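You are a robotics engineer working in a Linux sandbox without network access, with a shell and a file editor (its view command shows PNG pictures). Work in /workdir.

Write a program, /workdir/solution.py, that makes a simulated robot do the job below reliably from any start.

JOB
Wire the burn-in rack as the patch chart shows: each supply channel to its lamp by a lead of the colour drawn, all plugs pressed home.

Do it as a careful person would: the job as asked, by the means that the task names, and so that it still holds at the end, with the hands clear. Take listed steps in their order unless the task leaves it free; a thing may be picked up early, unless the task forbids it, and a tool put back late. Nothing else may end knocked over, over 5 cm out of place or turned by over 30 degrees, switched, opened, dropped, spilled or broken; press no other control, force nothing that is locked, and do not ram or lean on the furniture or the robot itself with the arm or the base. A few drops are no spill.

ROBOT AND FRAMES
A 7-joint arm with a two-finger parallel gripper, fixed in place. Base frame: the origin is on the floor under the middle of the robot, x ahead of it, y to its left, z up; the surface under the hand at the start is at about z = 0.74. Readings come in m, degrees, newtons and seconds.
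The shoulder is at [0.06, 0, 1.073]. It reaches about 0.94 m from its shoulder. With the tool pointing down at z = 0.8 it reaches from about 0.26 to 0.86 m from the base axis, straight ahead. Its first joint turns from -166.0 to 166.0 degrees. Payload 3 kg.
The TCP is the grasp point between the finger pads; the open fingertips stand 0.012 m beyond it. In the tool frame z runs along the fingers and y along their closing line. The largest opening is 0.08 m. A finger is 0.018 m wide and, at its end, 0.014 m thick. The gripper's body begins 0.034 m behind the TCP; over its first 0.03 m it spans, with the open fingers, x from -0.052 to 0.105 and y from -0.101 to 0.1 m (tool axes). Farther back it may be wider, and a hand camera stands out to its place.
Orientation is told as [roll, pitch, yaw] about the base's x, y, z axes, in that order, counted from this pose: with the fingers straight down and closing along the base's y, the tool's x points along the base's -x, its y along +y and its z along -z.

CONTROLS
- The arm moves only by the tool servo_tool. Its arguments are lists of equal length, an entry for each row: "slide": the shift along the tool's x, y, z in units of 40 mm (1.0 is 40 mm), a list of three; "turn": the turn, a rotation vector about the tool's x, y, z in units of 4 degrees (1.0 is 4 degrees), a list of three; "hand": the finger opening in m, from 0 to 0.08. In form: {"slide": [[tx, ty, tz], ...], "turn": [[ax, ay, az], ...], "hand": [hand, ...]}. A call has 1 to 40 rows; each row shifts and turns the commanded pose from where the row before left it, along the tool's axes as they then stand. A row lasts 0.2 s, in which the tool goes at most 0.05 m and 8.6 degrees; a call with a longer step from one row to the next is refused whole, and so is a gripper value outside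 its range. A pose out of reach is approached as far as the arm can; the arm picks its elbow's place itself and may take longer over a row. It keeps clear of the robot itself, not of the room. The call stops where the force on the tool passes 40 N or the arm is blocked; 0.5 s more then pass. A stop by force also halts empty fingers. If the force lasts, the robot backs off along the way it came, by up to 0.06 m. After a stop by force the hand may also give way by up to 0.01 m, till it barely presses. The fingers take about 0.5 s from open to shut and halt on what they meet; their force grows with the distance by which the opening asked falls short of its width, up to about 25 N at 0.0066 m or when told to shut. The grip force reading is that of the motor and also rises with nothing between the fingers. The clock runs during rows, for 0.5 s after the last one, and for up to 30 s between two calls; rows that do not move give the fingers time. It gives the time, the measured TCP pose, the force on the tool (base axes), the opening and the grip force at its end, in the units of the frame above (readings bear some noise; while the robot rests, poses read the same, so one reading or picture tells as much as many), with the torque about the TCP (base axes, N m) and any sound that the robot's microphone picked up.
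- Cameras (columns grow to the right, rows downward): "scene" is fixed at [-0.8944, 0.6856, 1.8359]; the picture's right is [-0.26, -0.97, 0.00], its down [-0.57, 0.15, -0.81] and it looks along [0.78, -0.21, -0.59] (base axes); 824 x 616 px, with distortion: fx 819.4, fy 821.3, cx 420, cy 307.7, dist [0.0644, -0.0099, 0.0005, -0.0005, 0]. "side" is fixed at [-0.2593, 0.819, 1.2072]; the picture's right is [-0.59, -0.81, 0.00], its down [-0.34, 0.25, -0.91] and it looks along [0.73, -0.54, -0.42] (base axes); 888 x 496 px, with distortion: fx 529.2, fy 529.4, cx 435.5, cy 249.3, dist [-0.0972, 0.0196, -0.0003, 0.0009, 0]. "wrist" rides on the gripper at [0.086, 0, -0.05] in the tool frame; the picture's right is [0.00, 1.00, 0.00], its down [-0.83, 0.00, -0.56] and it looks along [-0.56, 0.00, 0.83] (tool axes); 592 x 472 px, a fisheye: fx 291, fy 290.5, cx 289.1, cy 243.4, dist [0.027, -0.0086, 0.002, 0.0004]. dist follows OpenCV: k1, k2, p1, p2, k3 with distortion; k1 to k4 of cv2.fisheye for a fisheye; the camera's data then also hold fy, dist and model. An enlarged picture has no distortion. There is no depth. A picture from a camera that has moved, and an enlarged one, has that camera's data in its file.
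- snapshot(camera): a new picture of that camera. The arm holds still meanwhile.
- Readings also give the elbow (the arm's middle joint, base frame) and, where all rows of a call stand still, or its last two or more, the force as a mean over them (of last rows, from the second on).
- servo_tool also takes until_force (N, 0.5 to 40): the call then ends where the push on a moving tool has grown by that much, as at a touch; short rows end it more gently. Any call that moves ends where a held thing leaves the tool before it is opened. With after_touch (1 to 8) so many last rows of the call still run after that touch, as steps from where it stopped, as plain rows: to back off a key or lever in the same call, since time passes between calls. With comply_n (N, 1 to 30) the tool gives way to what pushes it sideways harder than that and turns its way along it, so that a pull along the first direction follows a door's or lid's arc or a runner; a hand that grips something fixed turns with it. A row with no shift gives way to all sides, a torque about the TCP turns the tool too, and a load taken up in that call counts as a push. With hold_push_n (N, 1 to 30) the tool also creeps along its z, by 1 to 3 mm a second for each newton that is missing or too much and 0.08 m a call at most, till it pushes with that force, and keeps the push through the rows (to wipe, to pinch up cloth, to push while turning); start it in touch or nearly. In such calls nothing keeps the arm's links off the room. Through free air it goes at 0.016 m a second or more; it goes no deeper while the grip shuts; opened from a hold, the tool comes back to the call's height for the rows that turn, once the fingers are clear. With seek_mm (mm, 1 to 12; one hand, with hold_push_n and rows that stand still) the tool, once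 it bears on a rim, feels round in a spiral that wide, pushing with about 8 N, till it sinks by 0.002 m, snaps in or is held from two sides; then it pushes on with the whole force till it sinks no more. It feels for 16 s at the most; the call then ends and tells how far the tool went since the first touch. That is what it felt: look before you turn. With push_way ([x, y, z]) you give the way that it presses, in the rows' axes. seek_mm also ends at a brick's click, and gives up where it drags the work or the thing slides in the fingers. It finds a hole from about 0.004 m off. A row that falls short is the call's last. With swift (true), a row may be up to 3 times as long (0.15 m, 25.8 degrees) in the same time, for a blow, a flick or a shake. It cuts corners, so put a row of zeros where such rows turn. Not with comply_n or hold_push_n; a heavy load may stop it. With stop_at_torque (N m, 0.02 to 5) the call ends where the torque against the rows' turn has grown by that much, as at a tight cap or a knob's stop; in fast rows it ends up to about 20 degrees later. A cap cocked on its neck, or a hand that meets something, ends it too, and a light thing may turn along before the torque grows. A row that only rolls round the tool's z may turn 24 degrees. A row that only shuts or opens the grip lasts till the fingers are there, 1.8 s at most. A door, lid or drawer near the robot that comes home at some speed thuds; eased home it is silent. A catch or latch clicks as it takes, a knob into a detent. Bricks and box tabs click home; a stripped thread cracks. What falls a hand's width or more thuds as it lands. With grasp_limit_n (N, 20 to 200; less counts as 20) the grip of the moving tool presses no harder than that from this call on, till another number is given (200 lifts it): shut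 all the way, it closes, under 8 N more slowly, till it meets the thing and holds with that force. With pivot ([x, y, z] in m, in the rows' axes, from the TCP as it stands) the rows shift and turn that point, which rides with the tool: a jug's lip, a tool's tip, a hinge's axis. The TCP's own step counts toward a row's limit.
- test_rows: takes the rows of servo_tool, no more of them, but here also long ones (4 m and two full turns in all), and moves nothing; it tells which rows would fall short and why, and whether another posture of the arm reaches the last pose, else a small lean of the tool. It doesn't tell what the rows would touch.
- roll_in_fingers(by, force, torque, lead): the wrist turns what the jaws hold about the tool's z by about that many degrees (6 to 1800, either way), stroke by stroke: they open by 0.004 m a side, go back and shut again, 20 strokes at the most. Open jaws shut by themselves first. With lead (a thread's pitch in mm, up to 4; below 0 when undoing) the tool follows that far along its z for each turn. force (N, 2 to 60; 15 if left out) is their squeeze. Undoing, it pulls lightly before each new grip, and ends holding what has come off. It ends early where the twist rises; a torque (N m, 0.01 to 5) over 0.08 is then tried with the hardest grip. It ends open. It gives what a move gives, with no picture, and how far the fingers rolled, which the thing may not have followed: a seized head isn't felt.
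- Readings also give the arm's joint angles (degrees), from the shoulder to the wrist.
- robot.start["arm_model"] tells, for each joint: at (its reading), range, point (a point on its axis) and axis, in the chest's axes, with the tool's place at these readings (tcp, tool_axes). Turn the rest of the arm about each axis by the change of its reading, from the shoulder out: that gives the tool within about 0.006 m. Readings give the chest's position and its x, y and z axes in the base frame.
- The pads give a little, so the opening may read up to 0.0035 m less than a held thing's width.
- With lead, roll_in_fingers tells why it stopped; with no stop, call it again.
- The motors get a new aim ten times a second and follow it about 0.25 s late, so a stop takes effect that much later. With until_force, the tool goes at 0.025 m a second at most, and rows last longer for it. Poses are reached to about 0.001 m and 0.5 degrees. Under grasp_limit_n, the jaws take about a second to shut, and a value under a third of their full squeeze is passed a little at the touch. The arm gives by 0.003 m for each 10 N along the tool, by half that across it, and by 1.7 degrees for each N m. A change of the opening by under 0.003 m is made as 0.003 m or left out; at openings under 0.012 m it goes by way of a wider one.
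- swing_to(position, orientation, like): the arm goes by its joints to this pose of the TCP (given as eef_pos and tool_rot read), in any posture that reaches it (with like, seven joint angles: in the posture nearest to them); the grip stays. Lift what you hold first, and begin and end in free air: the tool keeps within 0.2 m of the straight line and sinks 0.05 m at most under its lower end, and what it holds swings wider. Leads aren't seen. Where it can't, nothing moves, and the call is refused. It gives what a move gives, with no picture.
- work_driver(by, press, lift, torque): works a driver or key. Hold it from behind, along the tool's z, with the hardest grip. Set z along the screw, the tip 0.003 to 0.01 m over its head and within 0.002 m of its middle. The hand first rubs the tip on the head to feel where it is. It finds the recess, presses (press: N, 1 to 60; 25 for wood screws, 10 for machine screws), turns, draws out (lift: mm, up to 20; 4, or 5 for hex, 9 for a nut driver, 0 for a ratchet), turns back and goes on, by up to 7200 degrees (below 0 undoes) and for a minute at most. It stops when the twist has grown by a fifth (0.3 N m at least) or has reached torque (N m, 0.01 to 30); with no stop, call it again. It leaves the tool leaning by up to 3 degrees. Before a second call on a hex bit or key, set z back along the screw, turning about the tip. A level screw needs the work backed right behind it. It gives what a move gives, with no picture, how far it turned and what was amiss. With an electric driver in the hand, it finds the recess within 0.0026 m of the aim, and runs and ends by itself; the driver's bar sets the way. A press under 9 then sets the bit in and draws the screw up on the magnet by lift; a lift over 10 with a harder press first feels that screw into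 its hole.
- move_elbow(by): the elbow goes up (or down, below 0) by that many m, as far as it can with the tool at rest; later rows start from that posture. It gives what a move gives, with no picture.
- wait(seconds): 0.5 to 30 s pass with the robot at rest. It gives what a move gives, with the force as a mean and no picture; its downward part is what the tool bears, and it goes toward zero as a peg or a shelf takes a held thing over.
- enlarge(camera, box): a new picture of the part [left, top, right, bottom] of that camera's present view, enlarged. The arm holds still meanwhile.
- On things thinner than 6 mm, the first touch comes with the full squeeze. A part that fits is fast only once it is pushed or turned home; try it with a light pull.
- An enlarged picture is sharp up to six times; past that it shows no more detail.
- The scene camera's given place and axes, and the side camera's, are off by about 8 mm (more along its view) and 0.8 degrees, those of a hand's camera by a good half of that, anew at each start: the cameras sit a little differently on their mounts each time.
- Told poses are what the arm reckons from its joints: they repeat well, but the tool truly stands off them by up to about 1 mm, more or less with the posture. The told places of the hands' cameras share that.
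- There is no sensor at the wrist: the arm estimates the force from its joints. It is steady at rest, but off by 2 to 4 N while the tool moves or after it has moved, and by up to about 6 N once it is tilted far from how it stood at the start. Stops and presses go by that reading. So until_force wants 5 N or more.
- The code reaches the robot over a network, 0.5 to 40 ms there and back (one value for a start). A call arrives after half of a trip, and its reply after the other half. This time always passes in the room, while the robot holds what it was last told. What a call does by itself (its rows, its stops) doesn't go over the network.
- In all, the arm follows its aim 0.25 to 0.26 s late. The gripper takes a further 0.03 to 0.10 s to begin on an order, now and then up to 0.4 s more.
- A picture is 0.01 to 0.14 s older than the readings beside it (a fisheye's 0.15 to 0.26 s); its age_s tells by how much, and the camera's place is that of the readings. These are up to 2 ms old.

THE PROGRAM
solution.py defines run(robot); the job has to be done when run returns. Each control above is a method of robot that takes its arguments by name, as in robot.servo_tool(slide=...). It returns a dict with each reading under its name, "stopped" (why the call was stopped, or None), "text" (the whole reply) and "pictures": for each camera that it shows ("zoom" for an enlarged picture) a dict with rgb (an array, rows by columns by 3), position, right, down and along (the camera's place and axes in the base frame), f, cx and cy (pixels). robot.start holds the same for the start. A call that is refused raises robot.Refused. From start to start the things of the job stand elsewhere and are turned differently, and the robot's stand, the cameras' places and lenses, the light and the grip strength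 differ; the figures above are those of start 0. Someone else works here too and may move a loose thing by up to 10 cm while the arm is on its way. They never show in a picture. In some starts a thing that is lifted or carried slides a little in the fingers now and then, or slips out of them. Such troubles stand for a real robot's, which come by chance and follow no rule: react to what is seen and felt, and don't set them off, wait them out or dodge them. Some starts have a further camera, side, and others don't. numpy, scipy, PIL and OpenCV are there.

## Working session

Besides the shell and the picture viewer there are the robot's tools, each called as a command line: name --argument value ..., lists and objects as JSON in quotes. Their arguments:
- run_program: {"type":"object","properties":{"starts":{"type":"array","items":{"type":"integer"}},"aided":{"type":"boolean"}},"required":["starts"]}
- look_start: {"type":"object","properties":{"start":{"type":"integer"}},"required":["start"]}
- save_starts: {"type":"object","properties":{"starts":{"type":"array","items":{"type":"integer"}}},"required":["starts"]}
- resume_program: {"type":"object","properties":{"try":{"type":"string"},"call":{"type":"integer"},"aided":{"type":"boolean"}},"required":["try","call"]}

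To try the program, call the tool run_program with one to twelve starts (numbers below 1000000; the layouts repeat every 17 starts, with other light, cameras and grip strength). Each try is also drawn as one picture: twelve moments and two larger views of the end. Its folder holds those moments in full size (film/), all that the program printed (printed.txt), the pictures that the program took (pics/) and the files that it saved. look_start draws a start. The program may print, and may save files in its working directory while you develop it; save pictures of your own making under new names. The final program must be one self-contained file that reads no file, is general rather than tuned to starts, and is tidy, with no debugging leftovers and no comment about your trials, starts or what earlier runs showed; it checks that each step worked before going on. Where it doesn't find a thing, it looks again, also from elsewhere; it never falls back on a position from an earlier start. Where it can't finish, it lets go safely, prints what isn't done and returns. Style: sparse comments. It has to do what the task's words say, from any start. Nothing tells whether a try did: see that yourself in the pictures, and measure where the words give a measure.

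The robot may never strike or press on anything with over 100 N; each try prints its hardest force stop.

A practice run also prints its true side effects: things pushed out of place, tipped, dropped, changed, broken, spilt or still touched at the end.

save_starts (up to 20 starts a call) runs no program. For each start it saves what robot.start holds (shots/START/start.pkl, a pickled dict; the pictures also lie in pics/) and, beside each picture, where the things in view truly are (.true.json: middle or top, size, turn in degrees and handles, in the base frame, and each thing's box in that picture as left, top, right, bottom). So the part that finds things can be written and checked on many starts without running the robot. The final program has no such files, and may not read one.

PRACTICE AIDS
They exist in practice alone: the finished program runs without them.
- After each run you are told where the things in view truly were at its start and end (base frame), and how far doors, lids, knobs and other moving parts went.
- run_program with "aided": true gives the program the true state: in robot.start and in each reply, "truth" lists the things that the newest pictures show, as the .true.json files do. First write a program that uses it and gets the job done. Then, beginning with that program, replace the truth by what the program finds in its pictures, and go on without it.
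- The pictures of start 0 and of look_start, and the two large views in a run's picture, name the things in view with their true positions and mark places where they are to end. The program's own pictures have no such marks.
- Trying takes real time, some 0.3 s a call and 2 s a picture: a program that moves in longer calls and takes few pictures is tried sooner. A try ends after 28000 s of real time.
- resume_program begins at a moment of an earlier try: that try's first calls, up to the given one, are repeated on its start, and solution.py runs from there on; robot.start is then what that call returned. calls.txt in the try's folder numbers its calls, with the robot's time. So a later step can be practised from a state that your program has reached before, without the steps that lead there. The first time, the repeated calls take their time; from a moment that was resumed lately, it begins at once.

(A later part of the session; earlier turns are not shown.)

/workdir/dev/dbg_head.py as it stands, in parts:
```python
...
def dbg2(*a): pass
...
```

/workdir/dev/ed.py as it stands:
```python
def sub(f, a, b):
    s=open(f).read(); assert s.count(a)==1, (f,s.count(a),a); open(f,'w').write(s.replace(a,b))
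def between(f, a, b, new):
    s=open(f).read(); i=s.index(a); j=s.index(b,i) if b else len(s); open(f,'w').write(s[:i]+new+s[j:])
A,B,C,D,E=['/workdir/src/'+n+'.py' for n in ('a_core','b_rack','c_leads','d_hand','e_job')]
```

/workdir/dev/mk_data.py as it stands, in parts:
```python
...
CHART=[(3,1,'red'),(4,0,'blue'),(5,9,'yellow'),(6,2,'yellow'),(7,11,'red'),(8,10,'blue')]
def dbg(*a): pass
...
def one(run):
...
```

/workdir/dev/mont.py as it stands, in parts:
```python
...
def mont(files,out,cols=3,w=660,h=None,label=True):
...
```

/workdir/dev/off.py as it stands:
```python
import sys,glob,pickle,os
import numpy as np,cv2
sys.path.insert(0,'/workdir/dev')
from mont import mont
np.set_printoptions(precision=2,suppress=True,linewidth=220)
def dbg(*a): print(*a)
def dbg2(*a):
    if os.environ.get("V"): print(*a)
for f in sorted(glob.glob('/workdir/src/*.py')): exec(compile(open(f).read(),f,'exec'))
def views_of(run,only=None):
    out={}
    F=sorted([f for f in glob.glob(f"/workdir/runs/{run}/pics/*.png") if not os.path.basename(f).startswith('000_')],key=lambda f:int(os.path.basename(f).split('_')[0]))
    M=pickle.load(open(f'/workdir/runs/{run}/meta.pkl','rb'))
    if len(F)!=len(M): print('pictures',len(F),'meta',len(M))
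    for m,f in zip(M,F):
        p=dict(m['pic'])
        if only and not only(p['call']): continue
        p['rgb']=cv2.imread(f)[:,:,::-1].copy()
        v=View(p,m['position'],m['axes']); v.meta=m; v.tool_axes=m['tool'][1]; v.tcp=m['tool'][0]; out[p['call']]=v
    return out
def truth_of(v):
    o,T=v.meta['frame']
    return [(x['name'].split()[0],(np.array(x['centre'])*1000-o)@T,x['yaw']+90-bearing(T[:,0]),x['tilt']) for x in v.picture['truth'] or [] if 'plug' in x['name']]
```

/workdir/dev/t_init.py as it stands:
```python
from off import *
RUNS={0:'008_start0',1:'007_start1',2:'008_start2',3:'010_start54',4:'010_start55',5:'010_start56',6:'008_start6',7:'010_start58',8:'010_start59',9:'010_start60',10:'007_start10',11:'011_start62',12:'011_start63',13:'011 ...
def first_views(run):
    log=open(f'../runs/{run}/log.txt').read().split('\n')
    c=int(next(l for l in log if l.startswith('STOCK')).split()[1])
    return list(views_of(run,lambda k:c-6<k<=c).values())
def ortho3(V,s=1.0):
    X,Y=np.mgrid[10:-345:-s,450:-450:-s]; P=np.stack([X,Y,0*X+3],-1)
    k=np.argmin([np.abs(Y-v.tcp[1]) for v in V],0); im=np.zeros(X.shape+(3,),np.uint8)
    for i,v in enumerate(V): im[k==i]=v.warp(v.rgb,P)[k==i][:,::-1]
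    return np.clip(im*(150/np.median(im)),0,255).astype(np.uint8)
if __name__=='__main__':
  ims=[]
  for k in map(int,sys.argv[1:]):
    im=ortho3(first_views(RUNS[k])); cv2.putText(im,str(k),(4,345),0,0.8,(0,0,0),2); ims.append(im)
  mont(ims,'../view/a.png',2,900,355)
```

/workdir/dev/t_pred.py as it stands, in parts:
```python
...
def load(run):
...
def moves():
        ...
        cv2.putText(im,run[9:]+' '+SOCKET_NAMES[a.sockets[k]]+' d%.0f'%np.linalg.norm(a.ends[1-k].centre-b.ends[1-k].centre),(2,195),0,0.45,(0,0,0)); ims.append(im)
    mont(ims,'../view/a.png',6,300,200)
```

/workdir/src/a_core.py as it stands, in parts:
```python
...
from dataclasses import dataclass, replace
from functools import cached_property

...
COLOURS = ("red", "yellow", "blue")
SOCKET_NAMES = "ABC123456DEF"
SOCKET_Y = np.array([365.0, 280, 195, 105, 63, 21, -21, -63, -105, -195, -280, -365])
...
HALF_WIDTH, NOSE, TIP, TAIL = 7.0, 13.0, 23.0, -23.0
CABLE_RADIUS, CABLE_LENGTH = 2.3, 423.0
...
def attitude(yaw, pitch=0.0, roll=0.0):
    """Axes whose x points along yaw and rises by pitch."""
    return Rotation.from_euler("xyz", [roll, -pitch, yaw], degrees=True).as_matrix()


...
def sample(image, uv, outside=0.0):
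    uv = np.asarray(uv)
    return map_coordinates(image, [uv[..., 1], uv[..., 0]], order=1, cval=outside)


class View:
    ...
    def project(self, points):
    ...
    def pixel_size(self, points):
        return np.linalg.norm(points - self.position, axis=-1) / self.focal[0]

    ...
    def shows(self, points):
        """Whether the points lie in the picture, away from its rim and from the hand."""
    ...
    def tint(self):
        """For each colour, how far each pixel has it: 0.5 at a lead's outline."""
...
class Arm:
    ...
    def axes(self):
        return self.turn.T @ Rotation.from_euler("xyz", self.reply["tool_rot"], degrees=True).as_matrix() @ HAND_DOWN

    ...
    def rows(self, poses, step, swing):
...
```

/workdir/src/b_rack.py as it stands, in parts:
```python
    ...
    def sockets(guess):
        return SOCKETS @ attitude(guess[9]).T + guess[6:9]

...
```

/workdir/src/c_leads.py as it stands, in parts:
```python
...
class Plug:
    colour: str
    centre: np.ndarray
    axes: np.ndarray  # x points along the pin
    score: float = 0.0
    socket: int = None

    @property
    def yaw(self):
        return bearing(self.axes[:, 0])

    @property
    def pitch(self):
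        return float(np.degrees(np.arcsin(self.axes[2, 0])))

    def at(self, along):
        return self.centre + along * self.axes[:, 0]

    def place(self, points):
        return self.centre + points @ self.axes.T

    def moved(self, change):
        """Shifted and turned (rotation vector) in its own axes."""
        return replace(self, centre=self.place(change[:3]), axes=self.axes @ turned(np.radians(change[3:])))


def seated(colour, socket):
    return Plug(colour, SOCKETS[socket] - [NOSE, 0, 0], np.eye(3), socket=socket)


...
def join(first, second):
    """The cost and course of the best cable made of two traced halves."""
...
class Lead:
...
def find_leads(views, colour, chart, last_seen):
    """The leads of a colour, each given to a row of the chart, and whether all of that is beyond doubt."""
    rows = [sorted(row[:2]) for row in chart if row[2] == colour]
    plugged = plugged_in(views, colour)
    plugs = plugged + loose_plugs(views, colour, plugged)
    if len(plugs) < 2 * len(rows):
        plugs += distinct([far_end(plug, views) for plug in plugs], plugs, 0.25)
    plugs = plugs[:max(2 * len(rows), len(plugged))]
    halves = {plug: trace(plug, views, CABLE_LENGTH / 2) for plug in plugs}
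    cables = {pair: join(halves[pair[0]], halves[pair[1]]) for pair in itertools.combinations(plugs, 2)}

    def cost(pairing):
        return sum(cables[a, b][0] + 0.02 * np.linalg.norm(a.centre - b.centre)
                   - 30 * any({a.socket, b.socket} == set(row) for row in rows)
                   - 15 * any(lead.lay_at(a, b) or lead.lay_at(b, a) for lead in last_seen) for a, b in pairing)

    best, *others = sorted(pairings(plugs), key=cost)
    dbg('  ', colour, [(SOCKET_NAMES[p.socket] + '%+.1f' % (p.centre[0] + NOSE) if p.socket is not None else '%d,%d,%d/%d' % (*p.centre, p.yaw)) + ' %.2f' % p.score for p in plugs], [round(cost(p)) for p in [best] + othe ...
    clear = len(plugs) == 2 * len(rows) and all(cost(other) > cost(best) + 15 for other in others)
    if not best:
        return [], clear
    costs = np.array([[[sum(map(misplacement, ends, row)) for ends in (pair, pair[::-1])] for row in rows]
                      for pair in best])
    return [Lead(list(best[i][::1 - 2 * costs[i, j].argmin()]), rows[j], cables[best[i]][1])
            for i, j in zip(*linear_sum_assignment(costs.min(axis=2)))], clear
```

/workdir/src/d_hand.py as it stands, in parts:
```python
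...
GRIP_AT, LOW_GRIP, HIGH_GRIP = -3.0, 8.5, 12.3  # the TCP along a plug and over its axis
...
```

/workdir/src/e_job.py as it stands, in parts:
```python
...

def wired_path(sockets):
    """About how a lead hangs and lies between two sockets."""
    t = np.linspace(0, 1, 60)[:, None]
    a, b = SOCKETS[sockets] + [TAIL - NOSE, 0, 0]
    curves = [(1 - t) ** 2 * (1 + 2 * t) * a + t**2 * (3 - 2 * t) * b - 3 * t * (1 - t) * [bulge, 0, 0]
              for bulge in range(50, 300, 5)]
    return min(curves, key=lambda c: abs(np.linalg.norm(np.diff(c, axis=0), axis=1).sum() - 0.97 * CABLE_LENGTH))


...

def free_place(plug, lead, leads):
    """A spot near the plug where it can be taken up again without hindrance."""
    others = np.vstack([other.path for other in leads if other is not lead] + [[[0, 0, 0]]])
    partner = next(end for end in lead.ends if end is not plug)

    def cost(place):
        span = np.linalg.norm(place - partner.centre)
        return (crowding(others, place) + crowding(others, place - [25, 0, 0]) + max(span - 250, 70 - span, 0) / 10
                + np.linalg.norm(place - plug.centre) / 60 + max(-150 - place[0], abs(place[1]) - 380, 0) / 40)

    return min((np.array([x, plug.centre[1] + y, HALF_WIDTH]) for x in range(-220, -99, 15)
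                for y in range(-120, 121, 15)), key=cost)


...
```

```bash
cd /workdir/dev && cat > t_pred4.py <<'EOF'
from t_pred import *
from scipy.optimize import minimize
M=[m for m in moves() if m[4].loose]; print(len(M))
def course(ends,p,old):
    t=np.linspace(0,1,60)[:,None]
    a,b=(e.at(TAIL) if e.socket is not None else e.centre for e in ends)
    ways=[]
    apex=old[len(old)//2]
    for e,here,there in zip(ends,(a,b),(b,a)):
        if e.socket is not None: ways.append(-e.axes[:,0]+(p[4]*(there-here)+p[5]*(apex-here))/300*[0,1,0])
        else: ways.append(-p[0]*e.axes[:,0]-[p[1],0,0]+(p[2]*(there-here)+p[6]*(apex-here))/300*[0,1,0]+p[7]*(there-here)/300*[1,0,0])
    L=CABLE_LENGTH*p[3]+23*sum(e.socket is None for e in ends)
    K=np.arange(20,420,20.)
    curves=[(1-t)**2*(1+2*t)*a+t**2*(3-2*t)*b+3*t*(1-t)*k*((1-t)*ways[0]+t*ways[1]) for k in K]
    ln=np.array([np.linalg.norm(np.diff(c,axis=0),axis=1).sum() for c in curves])
    k=np.interp(L,np.maximum.accumulate(ln),K)
    return (1-t)**2*(1+2*t)*a+t**2*(3-2*t)*b+3*t*(1-t)*k*((1-t)*ways[0]+t*ways[1])
def pred(p,m):
    run,s,t,a,b,k=m
    ends=list(a.ends); ends[k]=seated(ends[k].colour,a.sockets[k])
    c=course(ends,p,a.path); return np.vstack([c,(c[1:]+c[:-1])/2])
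def err(p,m): return np.linalg.norm((m[4].path[:,None]-pred(p,m))[...,:2],axis=2).min(axis=1).mean()
for mask in ([1,1,1,1,1,1,1,1],[0,1,1,1,1,0,0,0],[1,1,1,1,1,0,0,0],[0,1,0,1,1,1,0,0]):
    mask=np.array(mask); x0=np.array([0.3,0.5,0.3,0.97,0.05,0.1,0.1,0.1])*mask
    r=least_squares(lambda p:[err(p*mask,m)**.5 for m in M],x0,max_nfev=25,diff_step=1e-3); print(r.x*mask,np.mean(r.fun**2))
    if mask.all(): P=r.x
ims=[]
for m in M[:48]:
        run,s,t,a,b,k=m
        im=np.full((150,225,3),255,np.uint8); yc=b.path[:,1].mean()
        uv=lambda p:np.int32(np.stack([112-(p[...,1]-yc)*.45,-8-p[...,0]*.45],-1))
        cv2.polylines(im,[uv(a.path)],False,(200,200,200),1); cv2.polylines(im,[uv(b.path)],False,(0,0,255),2);cv2.polylines(im,[uv(pred(P,m)[:60])],False,(0,150,0),2)
        cv2.putText(im,run[9:]+' '+SOCKET_NAMES[a.sockets[k]],(2,145),0,0.45,(0,0,0)); ims.append(im)
mont(ims,'../view/a.png',8,225,150)
EOF
time python t_pred4.py; ls data
```

```text
54
[ 0.35  0.46  0.2   1.   -0.02  0.06  0.14  0.14] 15.239102541959555
[0.   0.48 0.25 1.   0.07 0.   0.   0.  ] 16.12212122494131
[0.36 0.43 0.26 0.99 0.03 0.   0.   0.  ] 15.470707938528244
[ 0.    0.34  0.    0.99 -0.07  0.12  0.    0.  ] 15.969680780203696
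010_start54.pkl
010_start55.pkl
010_start56.pkl
010_start58.pkl
010_start59.pkl
010_start60.pkl
011_start62.pkl
011_start63.pkl
011_start64.pkl
011_start65.pkl
real	1m11.699s
user	0m50.650s
sys	0m0.103s
```

View /workdir/view/a.png

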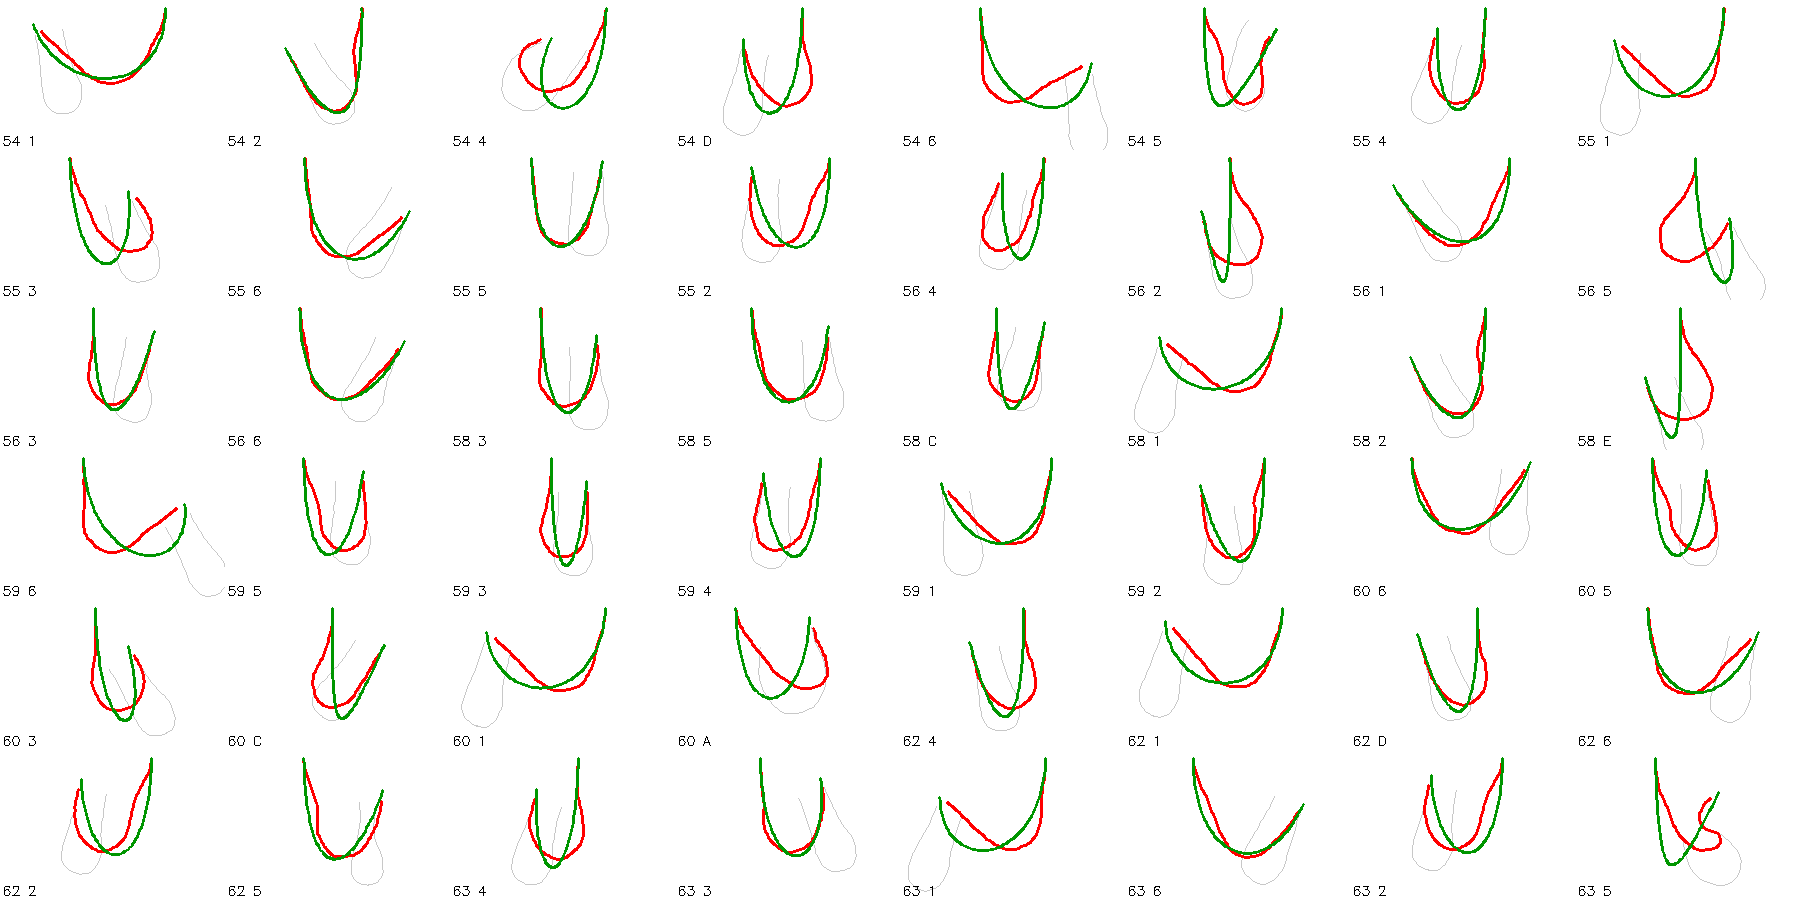

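```bash
cd /workdir/dev && cat > t_pred5.py <<'EOF'
from t_pred import *
from scipy.optimize import minimize
import time
M=list(moves()); print(len(M))
def course(lead,ends,p):
    old=np.vstack([lead.ends[0].centre,lead.path,lead.ends[1].centre])@[1,1j,0]
    old=old[[0,*range(2,62,4),-1]] if 0 else np.interp(np.linspace(0,1,17),np.append(0,np.cumsum(abs(np.diff(old))))/abs(np.diff(old)).sum(),old)
    th0=np.unwrap(np.angle(np.diff(old)))
    a,b=(e.centre@[1,1j,0] for e in ends); h=(CABLE_LENGTH+46)*p[0]/16
    fixed=np.array([e.socket is not None for e in ends])
    pts=lambda th:a+h*np.append(0,np.cumsum(np.exp(1j*th)))
    def res(th):
        P=pts(th); d=np.append(p[1]*(P-old)/100,(P[-1]-b)/5)
        want=np.where(fixed,[-1,1],np.exp(1j*th0[[0,-1]]))
        return np.r_[np.diff(th)-p[2]*np.diff(th0),d.real,d.imag,np.angle(np.exp(1j*th[[0,-1]])/want)*np.where(fixed,p[3],p[4]), p[5]*np.diff(th,2)]
    P=pts(least_squares(res,th0,method='lm',ftol=1e-4).x)
    P=np.interp(np.linspace(0,16,120),np.arange(17),P)
    return np.column_stack([P.real,P.imag,0*P.real])
def pred(p,m):
    run,s,t,a,b,k=m
    ends=list(a.ends); ends[k]=seated(ends[k].colour,a.sockets[k])
    return course(a,ends,p)
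def err(p,m): return np.linalg.norm((m[4].path[:,None]-pred(p,m))[...,:2],axis=2).min(axis=1).mean()
H=[m for m in M if m[4].loose]; F=[m for m in M if not m[4].loose]
for p in ([.98,0,0,3,0,0],[.98,0,.3,3,0,0],[.98,0,.6,3,0,0],[.98,.1,0,3,0,0],[.98,.1,.3,3,0,0],[.98,.05,.3,3,0.2,0],[.98,.05,.3,1,0.2,0],[.98,.05,.3,1,0,0],[.98,.05,.6,1,0,0],[.98,.05,.6,1,0.2,0],[.98,.05,.9,1,0.2,0]):
    t0=time.time(); print(p,'half %.1f full %.1f'%(np.mean([err(p,m) for m in H]),np.mean([err(p,m) for m in F])),(time.time()-t0)/len(M))
EOF
time python t_pred5.py; ls data
```

```text
120
[0.98, 0, 0, 3, 0, 0] half 14.2 full 6.3 0.014847103754679363
[0.98, 0, 0.3, 3, 0, 0] half 15.7 full 6.3 0.01406401793162028
[0.98, 0, 0.6, 3, 0, 0] half 20.4 full 7.7 0.016346901655197144
[0.98, 0.1, 0, 3, 0, 0] half 13.3 full 6.1 0.016255303223927816
[0.98, 0.1, 0.3, 3, 0, 0] half 13.2 full 5.8 0.013240625460942587
[0.98, 0.05, 0.3, 3, 0.2, 0] half 14.7 full 6.2 0.015538362661997478
[0.98, 0.05, 0.3, 1, 0.2, 0] half 17.2 full 7.0 0.01419447660446167
[0.98, 0.05, 0.3, 1, 0, 0] half 17.6 full 7.0 0.013273948431015014
[0.98, 0.05, 0.6, 1, 0, 0] half 22.6 full 9.1 0.013784825801849365
[0.98, 0.05, 0.6, 1, 0.2, 0] half 20.5 full 9.1 0.014436976114908854
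[0.98, 0.05, 0.9, 1, 0.2, 0] half 25.6 full 11.7 0.014799543221791585
010_start54.pkl
010_start55.pkl
010_start56.pkl
010_start58.pkl
010_start59.pkl
010_start60.pkl
011_start62.pkl
011_start63.pkl
011_start64.pkl
011_start65.pkl
real	0m20.562s
user	0m13.629s
sys	0m0.063s
```

```bash
cd /workdir/dev && sed -i '/^for p in (\[.98/,$d' t_pred5.py && cat > t_pred6.py <<'EOF'
from t_pred5 import *
for p in ([.98,.2,0,3,0,0],[.98,.2,.3,3,0,0],[.98,.3,.3,3,0,0],[.98,.2,.5,3,0,0],[.98,.15,.15,10,0,0],[.98,.15,.15,3,0.1,0],[.98,.15,.15,3,0.4,0],[1,.15,.15,3,0,0],[.96,.15,.15,3,0,0],[.98,.15,.15,3,0,1],[.98,.3,0,3,0,0]):
    e=[err(p,m) for m in H]
    print(p,'half %.1f med %.1f full %.1f'%(np.mean(e),np.median(e),np.mean([err(p,m) for m in F])))
p=[.98,.15,.15,3,0,0]
ims=[]
for m in H[:48]:
        run,s,t,a,b,k=m
        im=np.full((150,225,3),255,np.uint8); yc=b.path[:,1].mean()
        uv=lambda p:np.int32(np.stack([112-(p[...,1]-yc)*.45,-8-p[...,0]*.45],-1))
        cv2.polylines(im,[uv(a.path)],False,(200,200,200),1); cv2.polylines(im,[uv(b.path)],False,(0,0,255),2);cv2.polylines(im,[uv(pred(p,m))],False,(0,150,0),2)
        cv2.putText(im,run[9:]+' '+SOCKET_NAMES[a.sockets[k]],(2,145),0,0.45,(0,0,0)); ims.append(im)
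mont(ims,'../view/a.png',8,225,150)
EOF
time python t_pred6.py; ls data
```

```text
120
[0.98, 0.2, 0, 3, 0, 0] half 14.7 med 13.1 full 6.0
[0.98, 0.2, 0.3, 3, 0, 0] half 12.0 med 10.6 full 5.0
[0.98, 0.3, 0.3, 3, 0, 0] half 14.9 med 11.1 full 5.3
[0.98, 0.2, 0.5, 3, 0, 0] half 11.4 med 11.2 full 5.2
[0.98, 0.15, 0.15, 10, 0, 0] half 12.1 med 11.7 full 5.5
[0.98, 0.15, 0.15, 3, 0.1, 0] half 12.3 med 11.8 full 5.4
[0.98, 0.15, 0.15, 3, 0.4, 0] half 12.5 med 12.3 full 5.4
[1, 0.15, 0.15, 3, 0, 0] half 12.3 med 11.2 full 5.8
[0.96, 0.15, 0.15, 3, 0, 0] half 12.6 med 12.2 full 6.1
[0.98, 0.15, 0.15, 3, 0, 1] half 12.7 med 12.5 full 5.6
[0.98, 0.3, 0, 3, 0, 0] half 17.9 med 14.6 full 6.8
010_start54.pkl
010_start55.pkl
010_start56.pkl
010_start58.pkl
010_start59.pkl
010_start60.pkl
011_start62.pkl
011_start63.pkl
011_start64.pkl
011_start65.pkl
real	0m20.615s
user	0m13.661s
sys	0m0.107s
```

View /workdir/view/a.png

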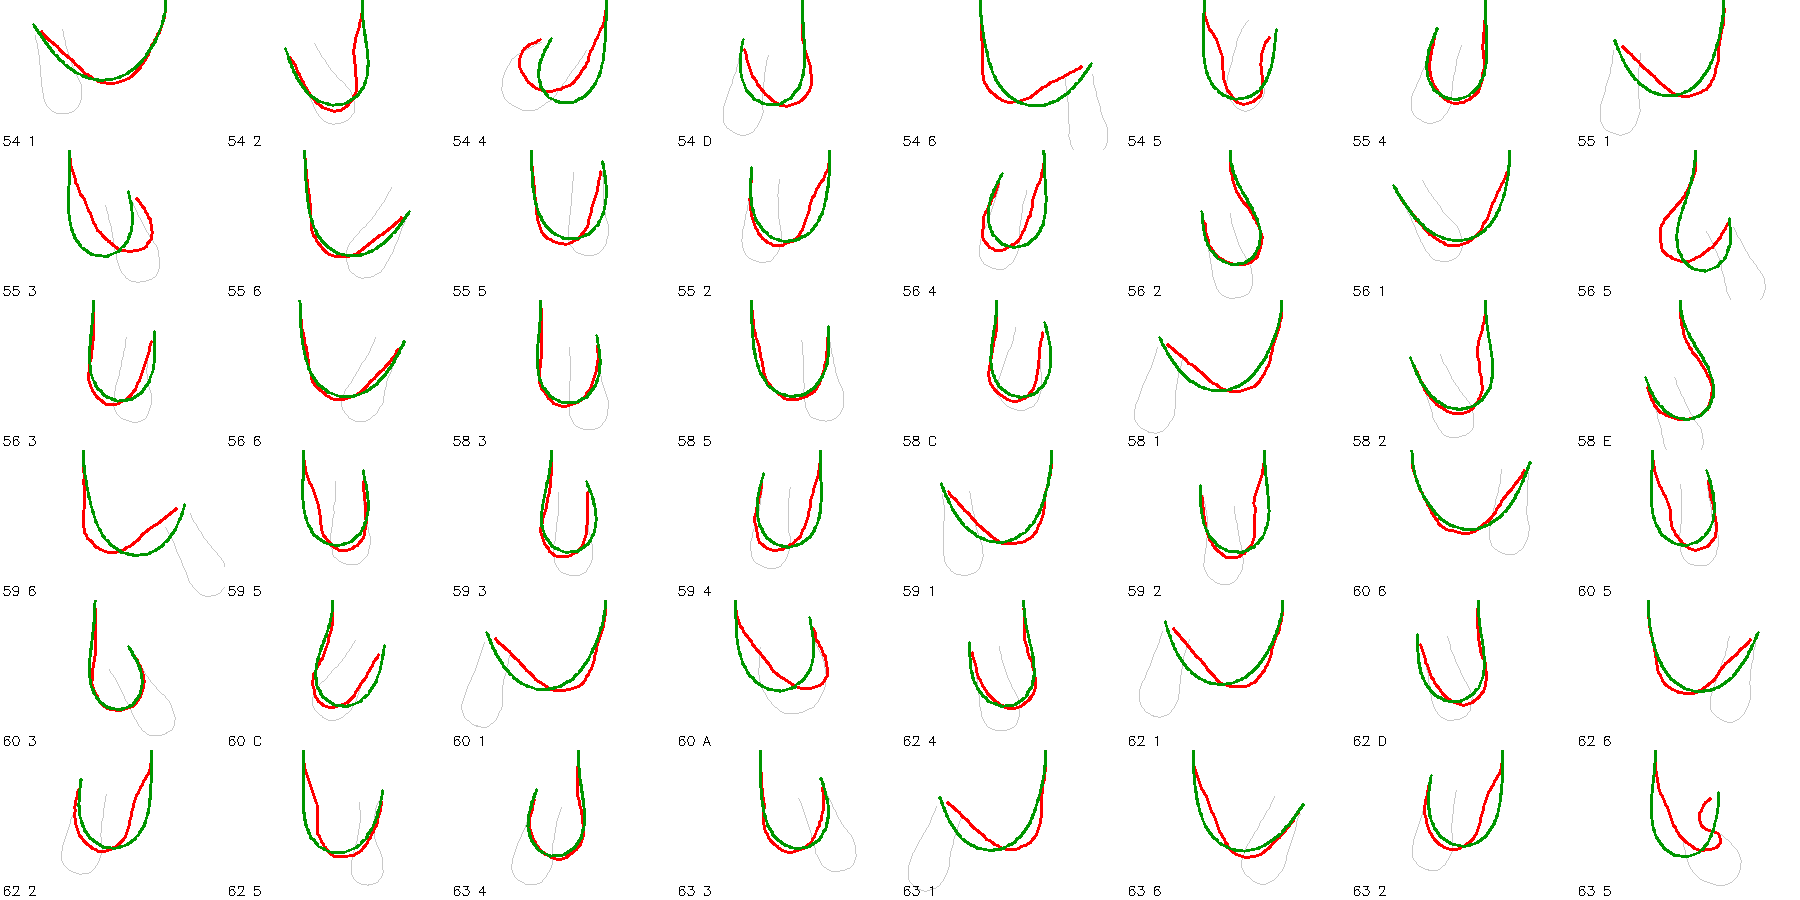

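```bash
cd /workdir/dev && ls data && cat > t_cal.py <<'EOF'
from t_pred import *
import re
R=[]
for f in sorted(glob.glob('data/*.pkl')):
    run=os.path.basename(f)[:-4]
    if run[:2]!='01': continue
    for s in load(run):
        c=[l for l in s['log'] if l.startswith('CONNECT')]; g=[l for l in s['log'] if l.startswith('  grasp')]
        if not c or not g or not all(s['clear']): continue
        xy=np.array([float(v) for v in re.findall(r'-?\d+\.\d*',c[0])[:3]]); cost=min(float(re.search(r'cost (\S+)',g[0]).group(1)),80)
        lead,plug=min(((l,p) for l in s['leads'] for p in l.ends),key=lambda t:np.linalg.norm(t[1].centre-xy))
        per=[]
        for o in s['leads']:
            if o is lead: continue
            P=np.vstack([[o.ends[0].at(k) for k in (10,3,-4,-11,-18)],o.path,[o.ends[1].at(k) for k in (10,3,-4,-11,-18)]])
            per.append(P)
        R.append((run,c[0].split()[-3],cost,plug,per,any('home' in l for l in s['log'])))
def feat(r,sx,sy,ws):
    out=[]
    for P in r[4]:
        d=(P-r[3].at(-3))@attitude(r[3].yaw)
        out.append((np.exp(-(d[:,0]/sx)**2-(d[:,1]/sy)**2)*(1+ws*((P[:,0]>-62)&(P[:,2]>28)))).sum())
    return np.array(out)
y=np.array([r[2] for r in R])
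for sx,sy,ws in itertools.product((20,30,40),(20,28,36),(0,1,3)):
    x=np.array([feat(r,sx,sy,ws).sum() for r in R]); print(sx,sy,ws,'%.3f'%np.corrcoef(x,np.sqrt(y))[0,1],'%.3f'%np.corrcoef(x**2,y)[0,1],end=' | ')
print()
for r in sorted(R,key=lambda r:feat(r,28,28,1).sum())[-60:]: print(r[0][9:],r[1],r[2],r[3].centre.round(),np.sort(feat(r,28,28,1))[-2:].round(1),'' if r[5] else 'X',end=' | ')
EOF
python t_cal.py
```

```text
010_start54.pkl
010_start55.pkl
010_start56.pkl
010_start58.pkl
010_start59.pkl
010_start60.pkl
011_start62.pkl
011_start63.pkl
011_start64.pkl
011_start65.pkl
011_start66.pkl
20 20 0 0.781 0.519 | 20 20 1 0.732 0.372 | 20 20 3 0.602 0.190 | 20 28 0 0.810 0.555 | 20 28 1 0.773 0.430 | 20 28 3 0.645 0.234 | 20 36 0 0.791 0.547 | 20 36 1 0.763 0.468 | 20 36 3 0.645 0.278 | 30 20 0 0.780 0.521 | 30 20 1 0.750 0.422 | 30 20 3 0.654 0.254 | 30 28 0 0.796 0.547 | 30 28 1 0.777 0.471 | 30 28 3 0.685 0.298 | 30 36 0 0.774 0.540 | 30 36 1 0.764 0.503 | 30 36 3 0.682 0.341 | 40 20 0 0.775 0.518 | 40 20 1 0.758 0.462 | 40 20 3 0.686 0.325 | 40 28 0 0.783 0.542 | 40 28 1 0.777 0.509 | 40 28 3 0.713 0.372 | 40 36 0 0.760 0.537 | 40 36 1 0.763 0.537 | 40 36 3 0.709 0.416 | 
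55 5 0.0 [ -45. -157.    8.] [0.5 2.2]  | 65 F 0.7 [ -88. -226.    6.] [0.8 2.2]  | 59 4 2.7 [-77.  43.   7.] [0. 3.]  | 54 F 6.8 [ -84. -222.    7.] [1.1 2.3]  | 65 C 0.0 [-133.   91.    7.] [1.7 1.8]  | 65 5 5.4 [-148. -178.    6.] [0.6 2.9]  | 59 D 4.2 [-89. -58.   7.] [0.2 3.4]  | 56 5 5.7 [-178.  -76.    7.] [0.  3.8]  | 64 C 0.0 [-114.   79.    7.] [1.  2.9]  | 58 E 1.5 [-168. -260.    8.] [0. 4.]  | 64 3 5.6 [-44. -50.   7.] [0.  4.2]  | 56 1 11.3 [-66. 310.   8.] [0.  4.2]  | 64 A 5.5 [-129.  201.    8.] [0.  4.2]  | 64 F 6.9 [-108. -227.    8.] [0.3 4.2]  | 59 5 6.7 [ -65. -133.    8.] [0.  4.6]  | 63 5 13.5 [-193. -120.    6.] [0.4 4.2]  | 59 A 8.1 [-97. 206.   7.] [1.2 3.5]  | 60 2 80 [-57. 218.  11.] [0.1 4.7] X | 66 F 44.6 [-75. -72.  11.] [0.2 4.7] X | 56 3 5.4 [-78. -54.   7.] [0.7 4.4]  | 66 F 49.9 [-75. -71.  10.] [0.2 5.2] X | 58 A 12.4 [-145.  230.    7.] [0.  5.5] X | 58 A 13.1 [-145.  230.    7.] [0.  5.5] X | 56 E 10.8 [-109. -338.    6.] [0.  5.6]  | 58 A 12.4 [-145.  230.    7.] [0.1 5.5] X | 64 2 17.6 [-136.  139.    7.] [0.  5.6]  | 65 A 8.4 [-108.  232.    7.] [0.  5.6]  | 63 2 8.1 [-85. 162.   7.] [0.4 5.3]  | 56 D 8.2 [ -87. -114.    7.] [0. 6.]  | 62 2 8.4 [-94. 158.   7.] [0.7 5.4]  | 56 A 11.8 [-155.  126.    7.] [0.  6.2]  | 54 D 6.3 [-118. -124.    7.] [0.  6.3]  | 55 F 7.0 [ -43. -220.    8.] [0.1 6.3]  | 66 F 38.2 [-72. -80.  14.] [0.1 6.4] X | 62 5 18.5 [-111. -184.    6.] [0.  6.5]  | 66 5 59.5 [ -89. -192.    7.] [0.  6.6] X | 66 5 62.8 [ -89. -193.    7.] [0.1 6.6] X | 66 5 66.8 [ -88. -193.    7.] [0.1 6.7] X | 58 5 11.6 [ -85. -171.    7.] [0. 7.]  | 66 F 25.4 [-79. -80.  13.] [0. 7.] X | 62 F 12.0 [-109. -239.    6.] [0.1 7. ]  | 64 5 11.4 [ -84. -170.    8.] [0.2 6.9]  | 60 5 10.2 [ -72. -122.    7.] [0.  7.2]  | 54 A 10.5 [-125.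  233.    7.] [0.  7.2]  | 66 F 44.1 [-78. -83.  13.] [0.  7.3] X | 66 F 36.0 [-80. -83.  13.] [0.  7.4] X | 54 5 22.5 [ -44. -175.    7.] [0.  7.4]  | 63 5 26.2 [-131. -175.    8.] [2.2 5.3] X | 66 5 17.8 [-134. -170.   10.] [1.7 5.8] X | 58 2 10.7 [-118.  173.    7.] [0.2 7.5]  | 66 5 29.1 [ -88. -179.    6.] [0.1 7.8]  | 55 2 9.3 [-61. 174.   7.] [0.  7.9]  | 54 C 16.3 [-101.  102.    8.] [3.8 4.4] X | 59 2 11.0 [-120.  134.    7.] [3.  5.6]  | 60 2 10.3 [-58. 200.   8.] [ 0.  10.8] X | 60 A 10.1 [-42. 267.   7.] [ 0.  10.8] X | 60 A 10.2 [-42. 267.   7.] [ 0. 11.] X | 60 A 9.9 [-44. 268.   7.] [ 0.  11.2] X | 54 C 19.2 [-61. 129.   8.] [4.8 7. ]  | 60 2 17.9 [-42. 174.   9.] [ 0.  13.7] X | 
```

```bash
cd /workdir && git -C . status >/dev/null 2>&1; mkdir -p bak && cp -r src bak/src_011 && mv src/e_job.py src/f_job.py && sed -i "s/A,B,C,D,E=.*/A,B,C,D,P,E=['\/workdir\/src\/'+n+'.py' for n in ('a_core','b_rack','c_leads','d_hand','e_plan','f_job')]/" dev/ed.py && cat > src/e_plan.py <<'EOF'


# The order of the work. Points on the bench are complex numbers here.

def flat(points):
    return points @ [1, 1j, 0]


def spaced(line, count):
    arc = np.append(0, np.cumsum(np.abs(np.diff(line))))
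    return np.interp(np.linspace(0, arc[-1], count), arc, line)


def course(lead, moved):
    """About how a lead lies once those of its ends are plugged in: like a spring that the bench holds back."""
    if not moved:
        return flat(lead.line)
    ends = [seated(plug.colour, lead.sockets[end]) if end in moved else plug for end, plug in enumerate(lead.ends)]
    clamped = np.array([plug.socket is not None for plug in ends])
    old, start, finish = spaced(flat(lead.line[2:-2]), 17), flat(ends[0].centre), flat(ends[1].centre)
    bearings = np.unwrap(np.angle(np.diff(old)))

    def line(angles):
        return start + np.append(0, np.cumsum(np.exp(1j * angles))) * 0.98 * (CABLE_LENGTH - 2 * TAIL) / 16

    def strain(angles):
        shifts = np.append((line(angles) - old) / 500, (line(angles)[-1] - finish) / 5)
        askew = np.angle(np.exp(1j * angles[[0, -1]]) * [-1, 1])
        return np.concatenate([np.diff(angles - 0.4 * bearings), shifts.real, shifts.imag, 3 * clamped * askew])

    bent = line(least_squares(strain, bearings, method="lm", ftol=1e-4).x)
    return spaced(np.concatenate([[flat(ends[0].at(NOSE))], bent, [flat(ends[1].at(NOSE))]]), len(lead.line))


def crossings(a, b):
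    """For each piece of one line and each of the other: 0, or the sense in which they cross."""
    way_a, way_b, gap = np.diff(a)[:, None], np.diff(b), np.conj(b[:-1] - a[:-1, None])
    sense = (np.conj(way_a) * way_b).imag + 1e-9
    along = np.array([(gap * way_b).imag, (gap * way_a).imag]) / sense
    return np.sign(sense) * ((along >= 0) & (along < 1)).all(axis=0)


def lies_over(a, b, views):
    """The crossings at which one lead is on top of the other, summed by their sense; a doubtful one counts half."""
    def hidden(lead, piece, colour):
        points = np.linspace(lead.line[max(piece - 1, 0)], lead.line[min(piece + 2, len(lead.line) - 1)], 20)
        view = min(views, key=lambda v: v.pixel_size(points[0]) + 9 * (not v.shows(points).all()))
        return sample(view.tint[colour], view.project(points)).max()

    senses, total = crossings(flat(a.line), flat(b.line)), 0.0
    for i, j in zip(*np.nonzero(senses)):
        signs = (a.line[i, 2] - b.line[j, 2]) / 30
        if a.colour != b.colour:
            signs += hidden(b, j, a.colour) - hidden(a, i, b.colour)
        dbg2('   cross', a.colour, b.colour, a.line[i].round(), senses[i, j], round(signs, 2))  #DBG
        total += senses[i, j] * (0.5 + 0.5 * np.sign(signs) * (abs(signs) > 0.2))
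    return total


def crowding(line, place):
    return np.exp(-(np.abs(line - flat(place)) / 25) ** 2).sum()


def lies_under(plug, socket):
    """Whether a plug in that socket would keep the fingers from this one."""
    return plug.centre[0] > -70 and abs(plug.centre[1] - SOCKET_Y[socket]) < 22


def wiring_order(leads, views):
    """The loose ends, as (lead, end), in the order that buries the fewest plugs and winds the leads up least."""
    pairs = list(itertools.combinations(leads, 2))
    lie = cache(course)

    @cache
    def hindrance(lead, end, other, moved):
        plug = lead.ends[end]
        return (crowding(lie(other, moved), plug.at(GRIP_AT))
                + sum(8 * lies_under(plug, other.sockets[k]) for k in moved))

    @cache
    def passes(lead, end, moved, other, other_moved):
        """The crossings gained as the plug goes over the other lead, and as its cable sweeps past that one's ends."""
        place, y = lead.ends[end].centre, SOCKET_Y[lead.sockets[end]]
        way = np.array([flat(lead.ends[end].at(NOSE)), min(place[0], -70) + 1j * place[1], -70 + 1j * y, 1j * y])
        carried, before, after = (crossings(line, lie(other, other_moved)).sum() for line in (
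            way[::2 * end - 1], lie(lead, moved), lie(lead, moved | {end})))
        return carried, after - before - carried

    def move(state, over, lead, end):
        over, cover, twist = dict(over), 0.0, 0.0
        for other in leads:
            if other is not lead:
                cover += hindrance(lead, end, other, state[other])
                carried, swept = passes(lead, end, state[lead], other, state[other])
                mine, theirs = over[lead, other], over[other, lead]
                freed = np.clip(swept, min(theirs, 0), max(theirs, 0))
                mine, theirs = mine + carried + swept - freed, theirs - freed
                over[lead, other], over[other, lead] = mine, theirs
                twist += abs(mine) + abs(theirs) - abs(mine - theirs)
        partner_y = SOCKET_Y[lead.sockets[1 - end]] if state[lead] else lead.ends[1 - end].centre[1]
        pinch = max(60 - (SOCKET_Y[lead.sockets[end]] - partner_y) * (1 - 2 * end), 0) / 8
        return cover + cover**2 / 6 + 3 * twist + pinch, over

    start = {(a, b): lies_over(a, b, views) for a, b in itertools.permutations(leads, 2)}
    ends = [(lead, end) for lead in leads for end in (0, 1) if lead.ends[end].socket is None]
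    plans = [(0.0, [], start)]
    for _ in ends:
        best = {}
        for cost, order, over in plans:
            state = {lead: frozenset(end for owner, end in order if owner is lead) for lead in leads}
            for step in ends:
                if step not in order:
                    more, now_over = move(state, over, *step)
                    key = frozenset(order + [step]), tuple(now_over.values())
                    if key not in best or cost + more < best[key][0]:
                        best[key] = cost + more, order + [step], now_over
        plans = sorted(best.values(), key=lambda plan: plan[0])[:WIDTH]
    cost, order, over = plans[0]  #DBG
    over, out = start, []  #DBG
    for k, step in enumerate(order):  #DBG
        more, over = move({lead: frozenset(end for owner, end in order[:k] if owner is lead) for lead in leads}, over, *step)  #DBG
        out.append('%s%.0f' % (SOCKET_NAMES[step[0].sockets[step[1]]] + ':', more))  #DBG
    dbg('  ORDER %.0f' % cost, ' '.join(out), 'clasps', [(SOCKET_NAMES[a.sockets[0]] + SOCKET_NAMES[b.sockets[0]], over[a, b] * over[b, a]) for a, b in pairs if over[a, b] * over[b, a] > 0])  #DBG
    return plans[0][1]


WIDTH = 1500
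EOF
cd dev && python - <<'EOF'
from ed import *
sub(A,"from functools import cached_property","from functools import cache, cached_property")
sub(C,'''    @property
    def loose(self):''','''    @property
    def colour(self):
        return self.ends[0].colour

    @cached_property
    def line(self):
        """Its middle line, from nose to nose."""
        first, last = ([plug.at(along) for along in np.linspace(NOSE, TAIL, 6)[:-1]] for plug in self.ends)
        return np.vstack([first, self.path, last[::-1]])

    @property
    def loose(self):''')
sub(C,'''    return [Lead(list(best[i][::1 - 2 * costs[i, j].argmin()]), rows[j], cables[best[i]][1])
            for i, j in zip(*linear_sum_assignment(costs.min(axis=2)))], clear''','''    ways = 1 - 2 * costs.argmin(axis=2)
    return [Lead(list(best[i][::ways[i, j]]), rows[j], cables[best[i]][1][::ways[i, j]])
            for i, j in zip(*linear_sum_assignment(costs.min(axis=2)))], clear''')
between(E,"def wired_path","def free_place","")
EOF
cat > mk_first.py <<'EOF'
from t_init import *
from mk_data import CHART
out={}
for k,run in RUNS.items():
    V=first_views(run)
    L=[l for c in COLOURS for l in find_leads(V,c,CHART,[])[0]]
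    out[k]=[dict(sockets=l.sockets,path=l.path,ends=[dict(p.__dict__) for p in l.ends]) for l in L]
pickle.dump(out,open('first.pkl','wb'))
EOF
cat > t_order.py <<'EOF'
from t_init import *
import time,off
F=pickle.load(open('first.pkl','rb'))
if os.environ.get('W'): off.WIDTH=int(os.environ['W'])
for k in map(int,sys.argv[1:] or F):
    L=[Lead([Plug(**e) for e in l['ends']],l['sockets'],l['path']) for l in F[k]]
    V=first_views(RUNS[k]); t0=time.process_time(); print(k,len(L),end=' '); wiring_order(L,V); print(' '*100,'%.1fs'%(time.process_time()-t0)) if k==0 else 0
EOF
time python mk_first.py > /dev/null; ls data; time python t_order.py
```

```text
008_start0.pkl
010_start54.pkl
010_start55.pkl
010_start56.pkl
010_start58.pkl
010_start59.pkl
010_start60.pkl
011_start62.pkl
011_start63.pkl
011_start64.pkl
011_start65.pkl
011_start66.pkl
011_start67.pkl
011_start77.pkl
0 6   ORDER 11 C:0 2:2 4:0 1:0 A:0 3:2 5:6 D:1 6:0 E:0 B:0 F:0 clasps []
                                                                                                     3.0s
1 6   ORDER 20 3:0 6:0 5:3 E:0 D:3 F:0 4:1 1:6 A:0 B:5 2:0 C:3 clasps []
2 6   ORDER 6 3:0 6:0 E:0 F:0 5:0 D:3 4:0 2:0 C:0 A:1 1:1 B:0 clasps []
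3 6   ORDER 3 2:0 1:0 A:0 4:0 C:2 3:0 5:0 D:0 6:0 F:1 E:0 B:0 clasps []
4 6   ORDER 16 4:0 2:0 C:7 1:0 D:0 A:0 3:0 5:1 6:0 F:3 E:0 B:4 clasps []
5 6   ORDER 25 C:0 A:0 5:4 D:0 E:8 F:0 4:0 1:0 2:0 3:4 6:0 B:8 clasps [('BA', np.float64(1.0))]
6 6   ORDER 21 4:0 2:0 1:0 A:0 B:0 C:9 D:0 5:5 6:0 F:0 E:0 3:7 clasps []
7 6   ORDER 12 3:0 5:0 D:1 4:0 F:0 2:5 C:0 1:0 A:0 6:1 E:5 B:0 clasps []
8 6   ORDER 17 F:0 D:0 5:0 3:0 C:0 4:2 6:2 2:2 1:0 E:1 A:4 B:5 clasps []
9 6   ORDER 10 5:0 6:0 E:0 F:6 3:0 D:0 2:0 C:0 1:0 A:0 4:2 B:2 clasps [('56', np.float64(1.0))]
10 6   ORDER 10 1:0 B:0 6:0 E:0 A:0 F:0 D:2 C:0 2:3 4:0 5:1 3:3 clasps []
11 6   ORDER 14 1:0 B:0 A:0 C:1 2:5 4:0 3:0 5:0 D:0 6:0 E:0 F:7 clasps [('56', np.float64(1.0))]
12 6   ORDER 10 4:0 1:0 2:0 B:0 A:0 C:2 3:0 5:6 D:0 6:0 F:0 E:0 clasps []
13 6   ORDER 16 C:0 2:1 4:0 1:0 B:0 A:6 3:2 5:6 D:0 6:0 E:0 F:0 clasps [('BA', np.float64(1.0))]
14 6   ORDER 6 4:0 2:0 1:0 A:0 C:1 3:1 5:0 D:3 6:0 F:0 E:0 B:0 clasps []
15 6   ORDER 8 1:0 B:0 F:1 A:0 C:0 2:1 4:0 3:0 5:0 D:2 6:3 E:1 clasps []
16 6   ORDER 4 1:0 B:0 A:0 C:0 2:1 4:0 5:0 D:0 6:0 F:0 3:1 E:1 clasps []
real	4m14.162s
user	2m47.261s
sys	0m0.594s

real	1m14.587s
user	0m49.821s
sys	0m0.183s
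```

```bash
cd /workdir/dev && V=1 W=30 python t_order.py 0 2 12 15 9 11 1 14 7 4 | grep -v "cross blue red\|cross blue yellow\|cross yellow red" | sed 's/np.float64//g; s/  */ /g' | tr '\n' '|' | sed 's/ORDER[^|]*|/\n/g'
```

```text
0 6 cross red blue [-338. 189. 6.] -1.0 0.79| cross red blue [-249. 219. 4.] 1.0 1.09| cross red blue [-265. -251. 6.] -1.0 1.09| cross red blue [-232. -241. 1.] 1.0 -1.14| cross yellow yellow [-297. -26. 2.] -1.0 -0.08| cross yellow yellow [-217. -20. 2.] 1.0 0.0| cross yellow yellow [-209. -20. 2.] -1.0 -0.0| cross yellow yellow [-290. -22. 4.] 1.0 0.08| 
 0.4s|2 6 cross red blue [-278. -255. 4.] -1.0 -1.12| cross red blue [-217. -258. 5.] 1.0 1.11| cross yellow blue [-263. 169. 5.] -1.0 -0.85| 
12 6 cross red blue [-295. -296. 1.] -1.0 -1.09| cross red blue [-186. -254. 5.] 1.0 1.09| 
15 6 cross red blue [-282. -244. 1.] -1.0 -0.92| cross red blue [-165. -242. 6.] 1.0 1.12| 
9 6 cross red yellow [-214. -123. 1.] -1.0 -0.67| cross red yellow [-272. -151. 1.] 1.0 -0.75| cross yellow blue [-207. 224. 1.] -1.0 -1.12| cross yellow blue [-237. 239. 9.] 1.0 1.03| 
11 6 cross red blue [-283. -266. 5.] -1.0 1.1| cross red blue [-215. -252. 5.] 1.0 1.1| 
1 6 cross red blue [-230. 249. 6.] -1.0 1.1| cross red blue [-214. 170. 6.] 1.0 -1.04| cross red blue [-194. 175. 7.] -1.0 -0.98| cross red blue [-129. 236. 4.] 1.0 -1.07| cross yellow blue [-233. 162. 2.] -1.0 -1.11| cross yellow blue [-283. 174. 6.] 1.0 -0.89| 
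14 6 cross red blue [-313. -266. 1.] -1.0 -1.06| cross red blue [-192. -272. 1.] 1.0 -1.07| 
7 6 cross red blue [-289. -230. 3.] -1.0 1.01| cross yellow blue [-126. 165. 17.] -1.0 1.09| cross yellow blue [-244. 106. 6.] 1.0 0.82| 
4 6 cross red yellow [-209. -159. 2.] -1.0 -0.74| cross red yellow [-241. -172. 7.] 1.0 0.58| cross red blue [-250. -198. 11.] -1.0 -0.96| cross red blue [-189. -246. 1.] 1.0 -1.19| 
```

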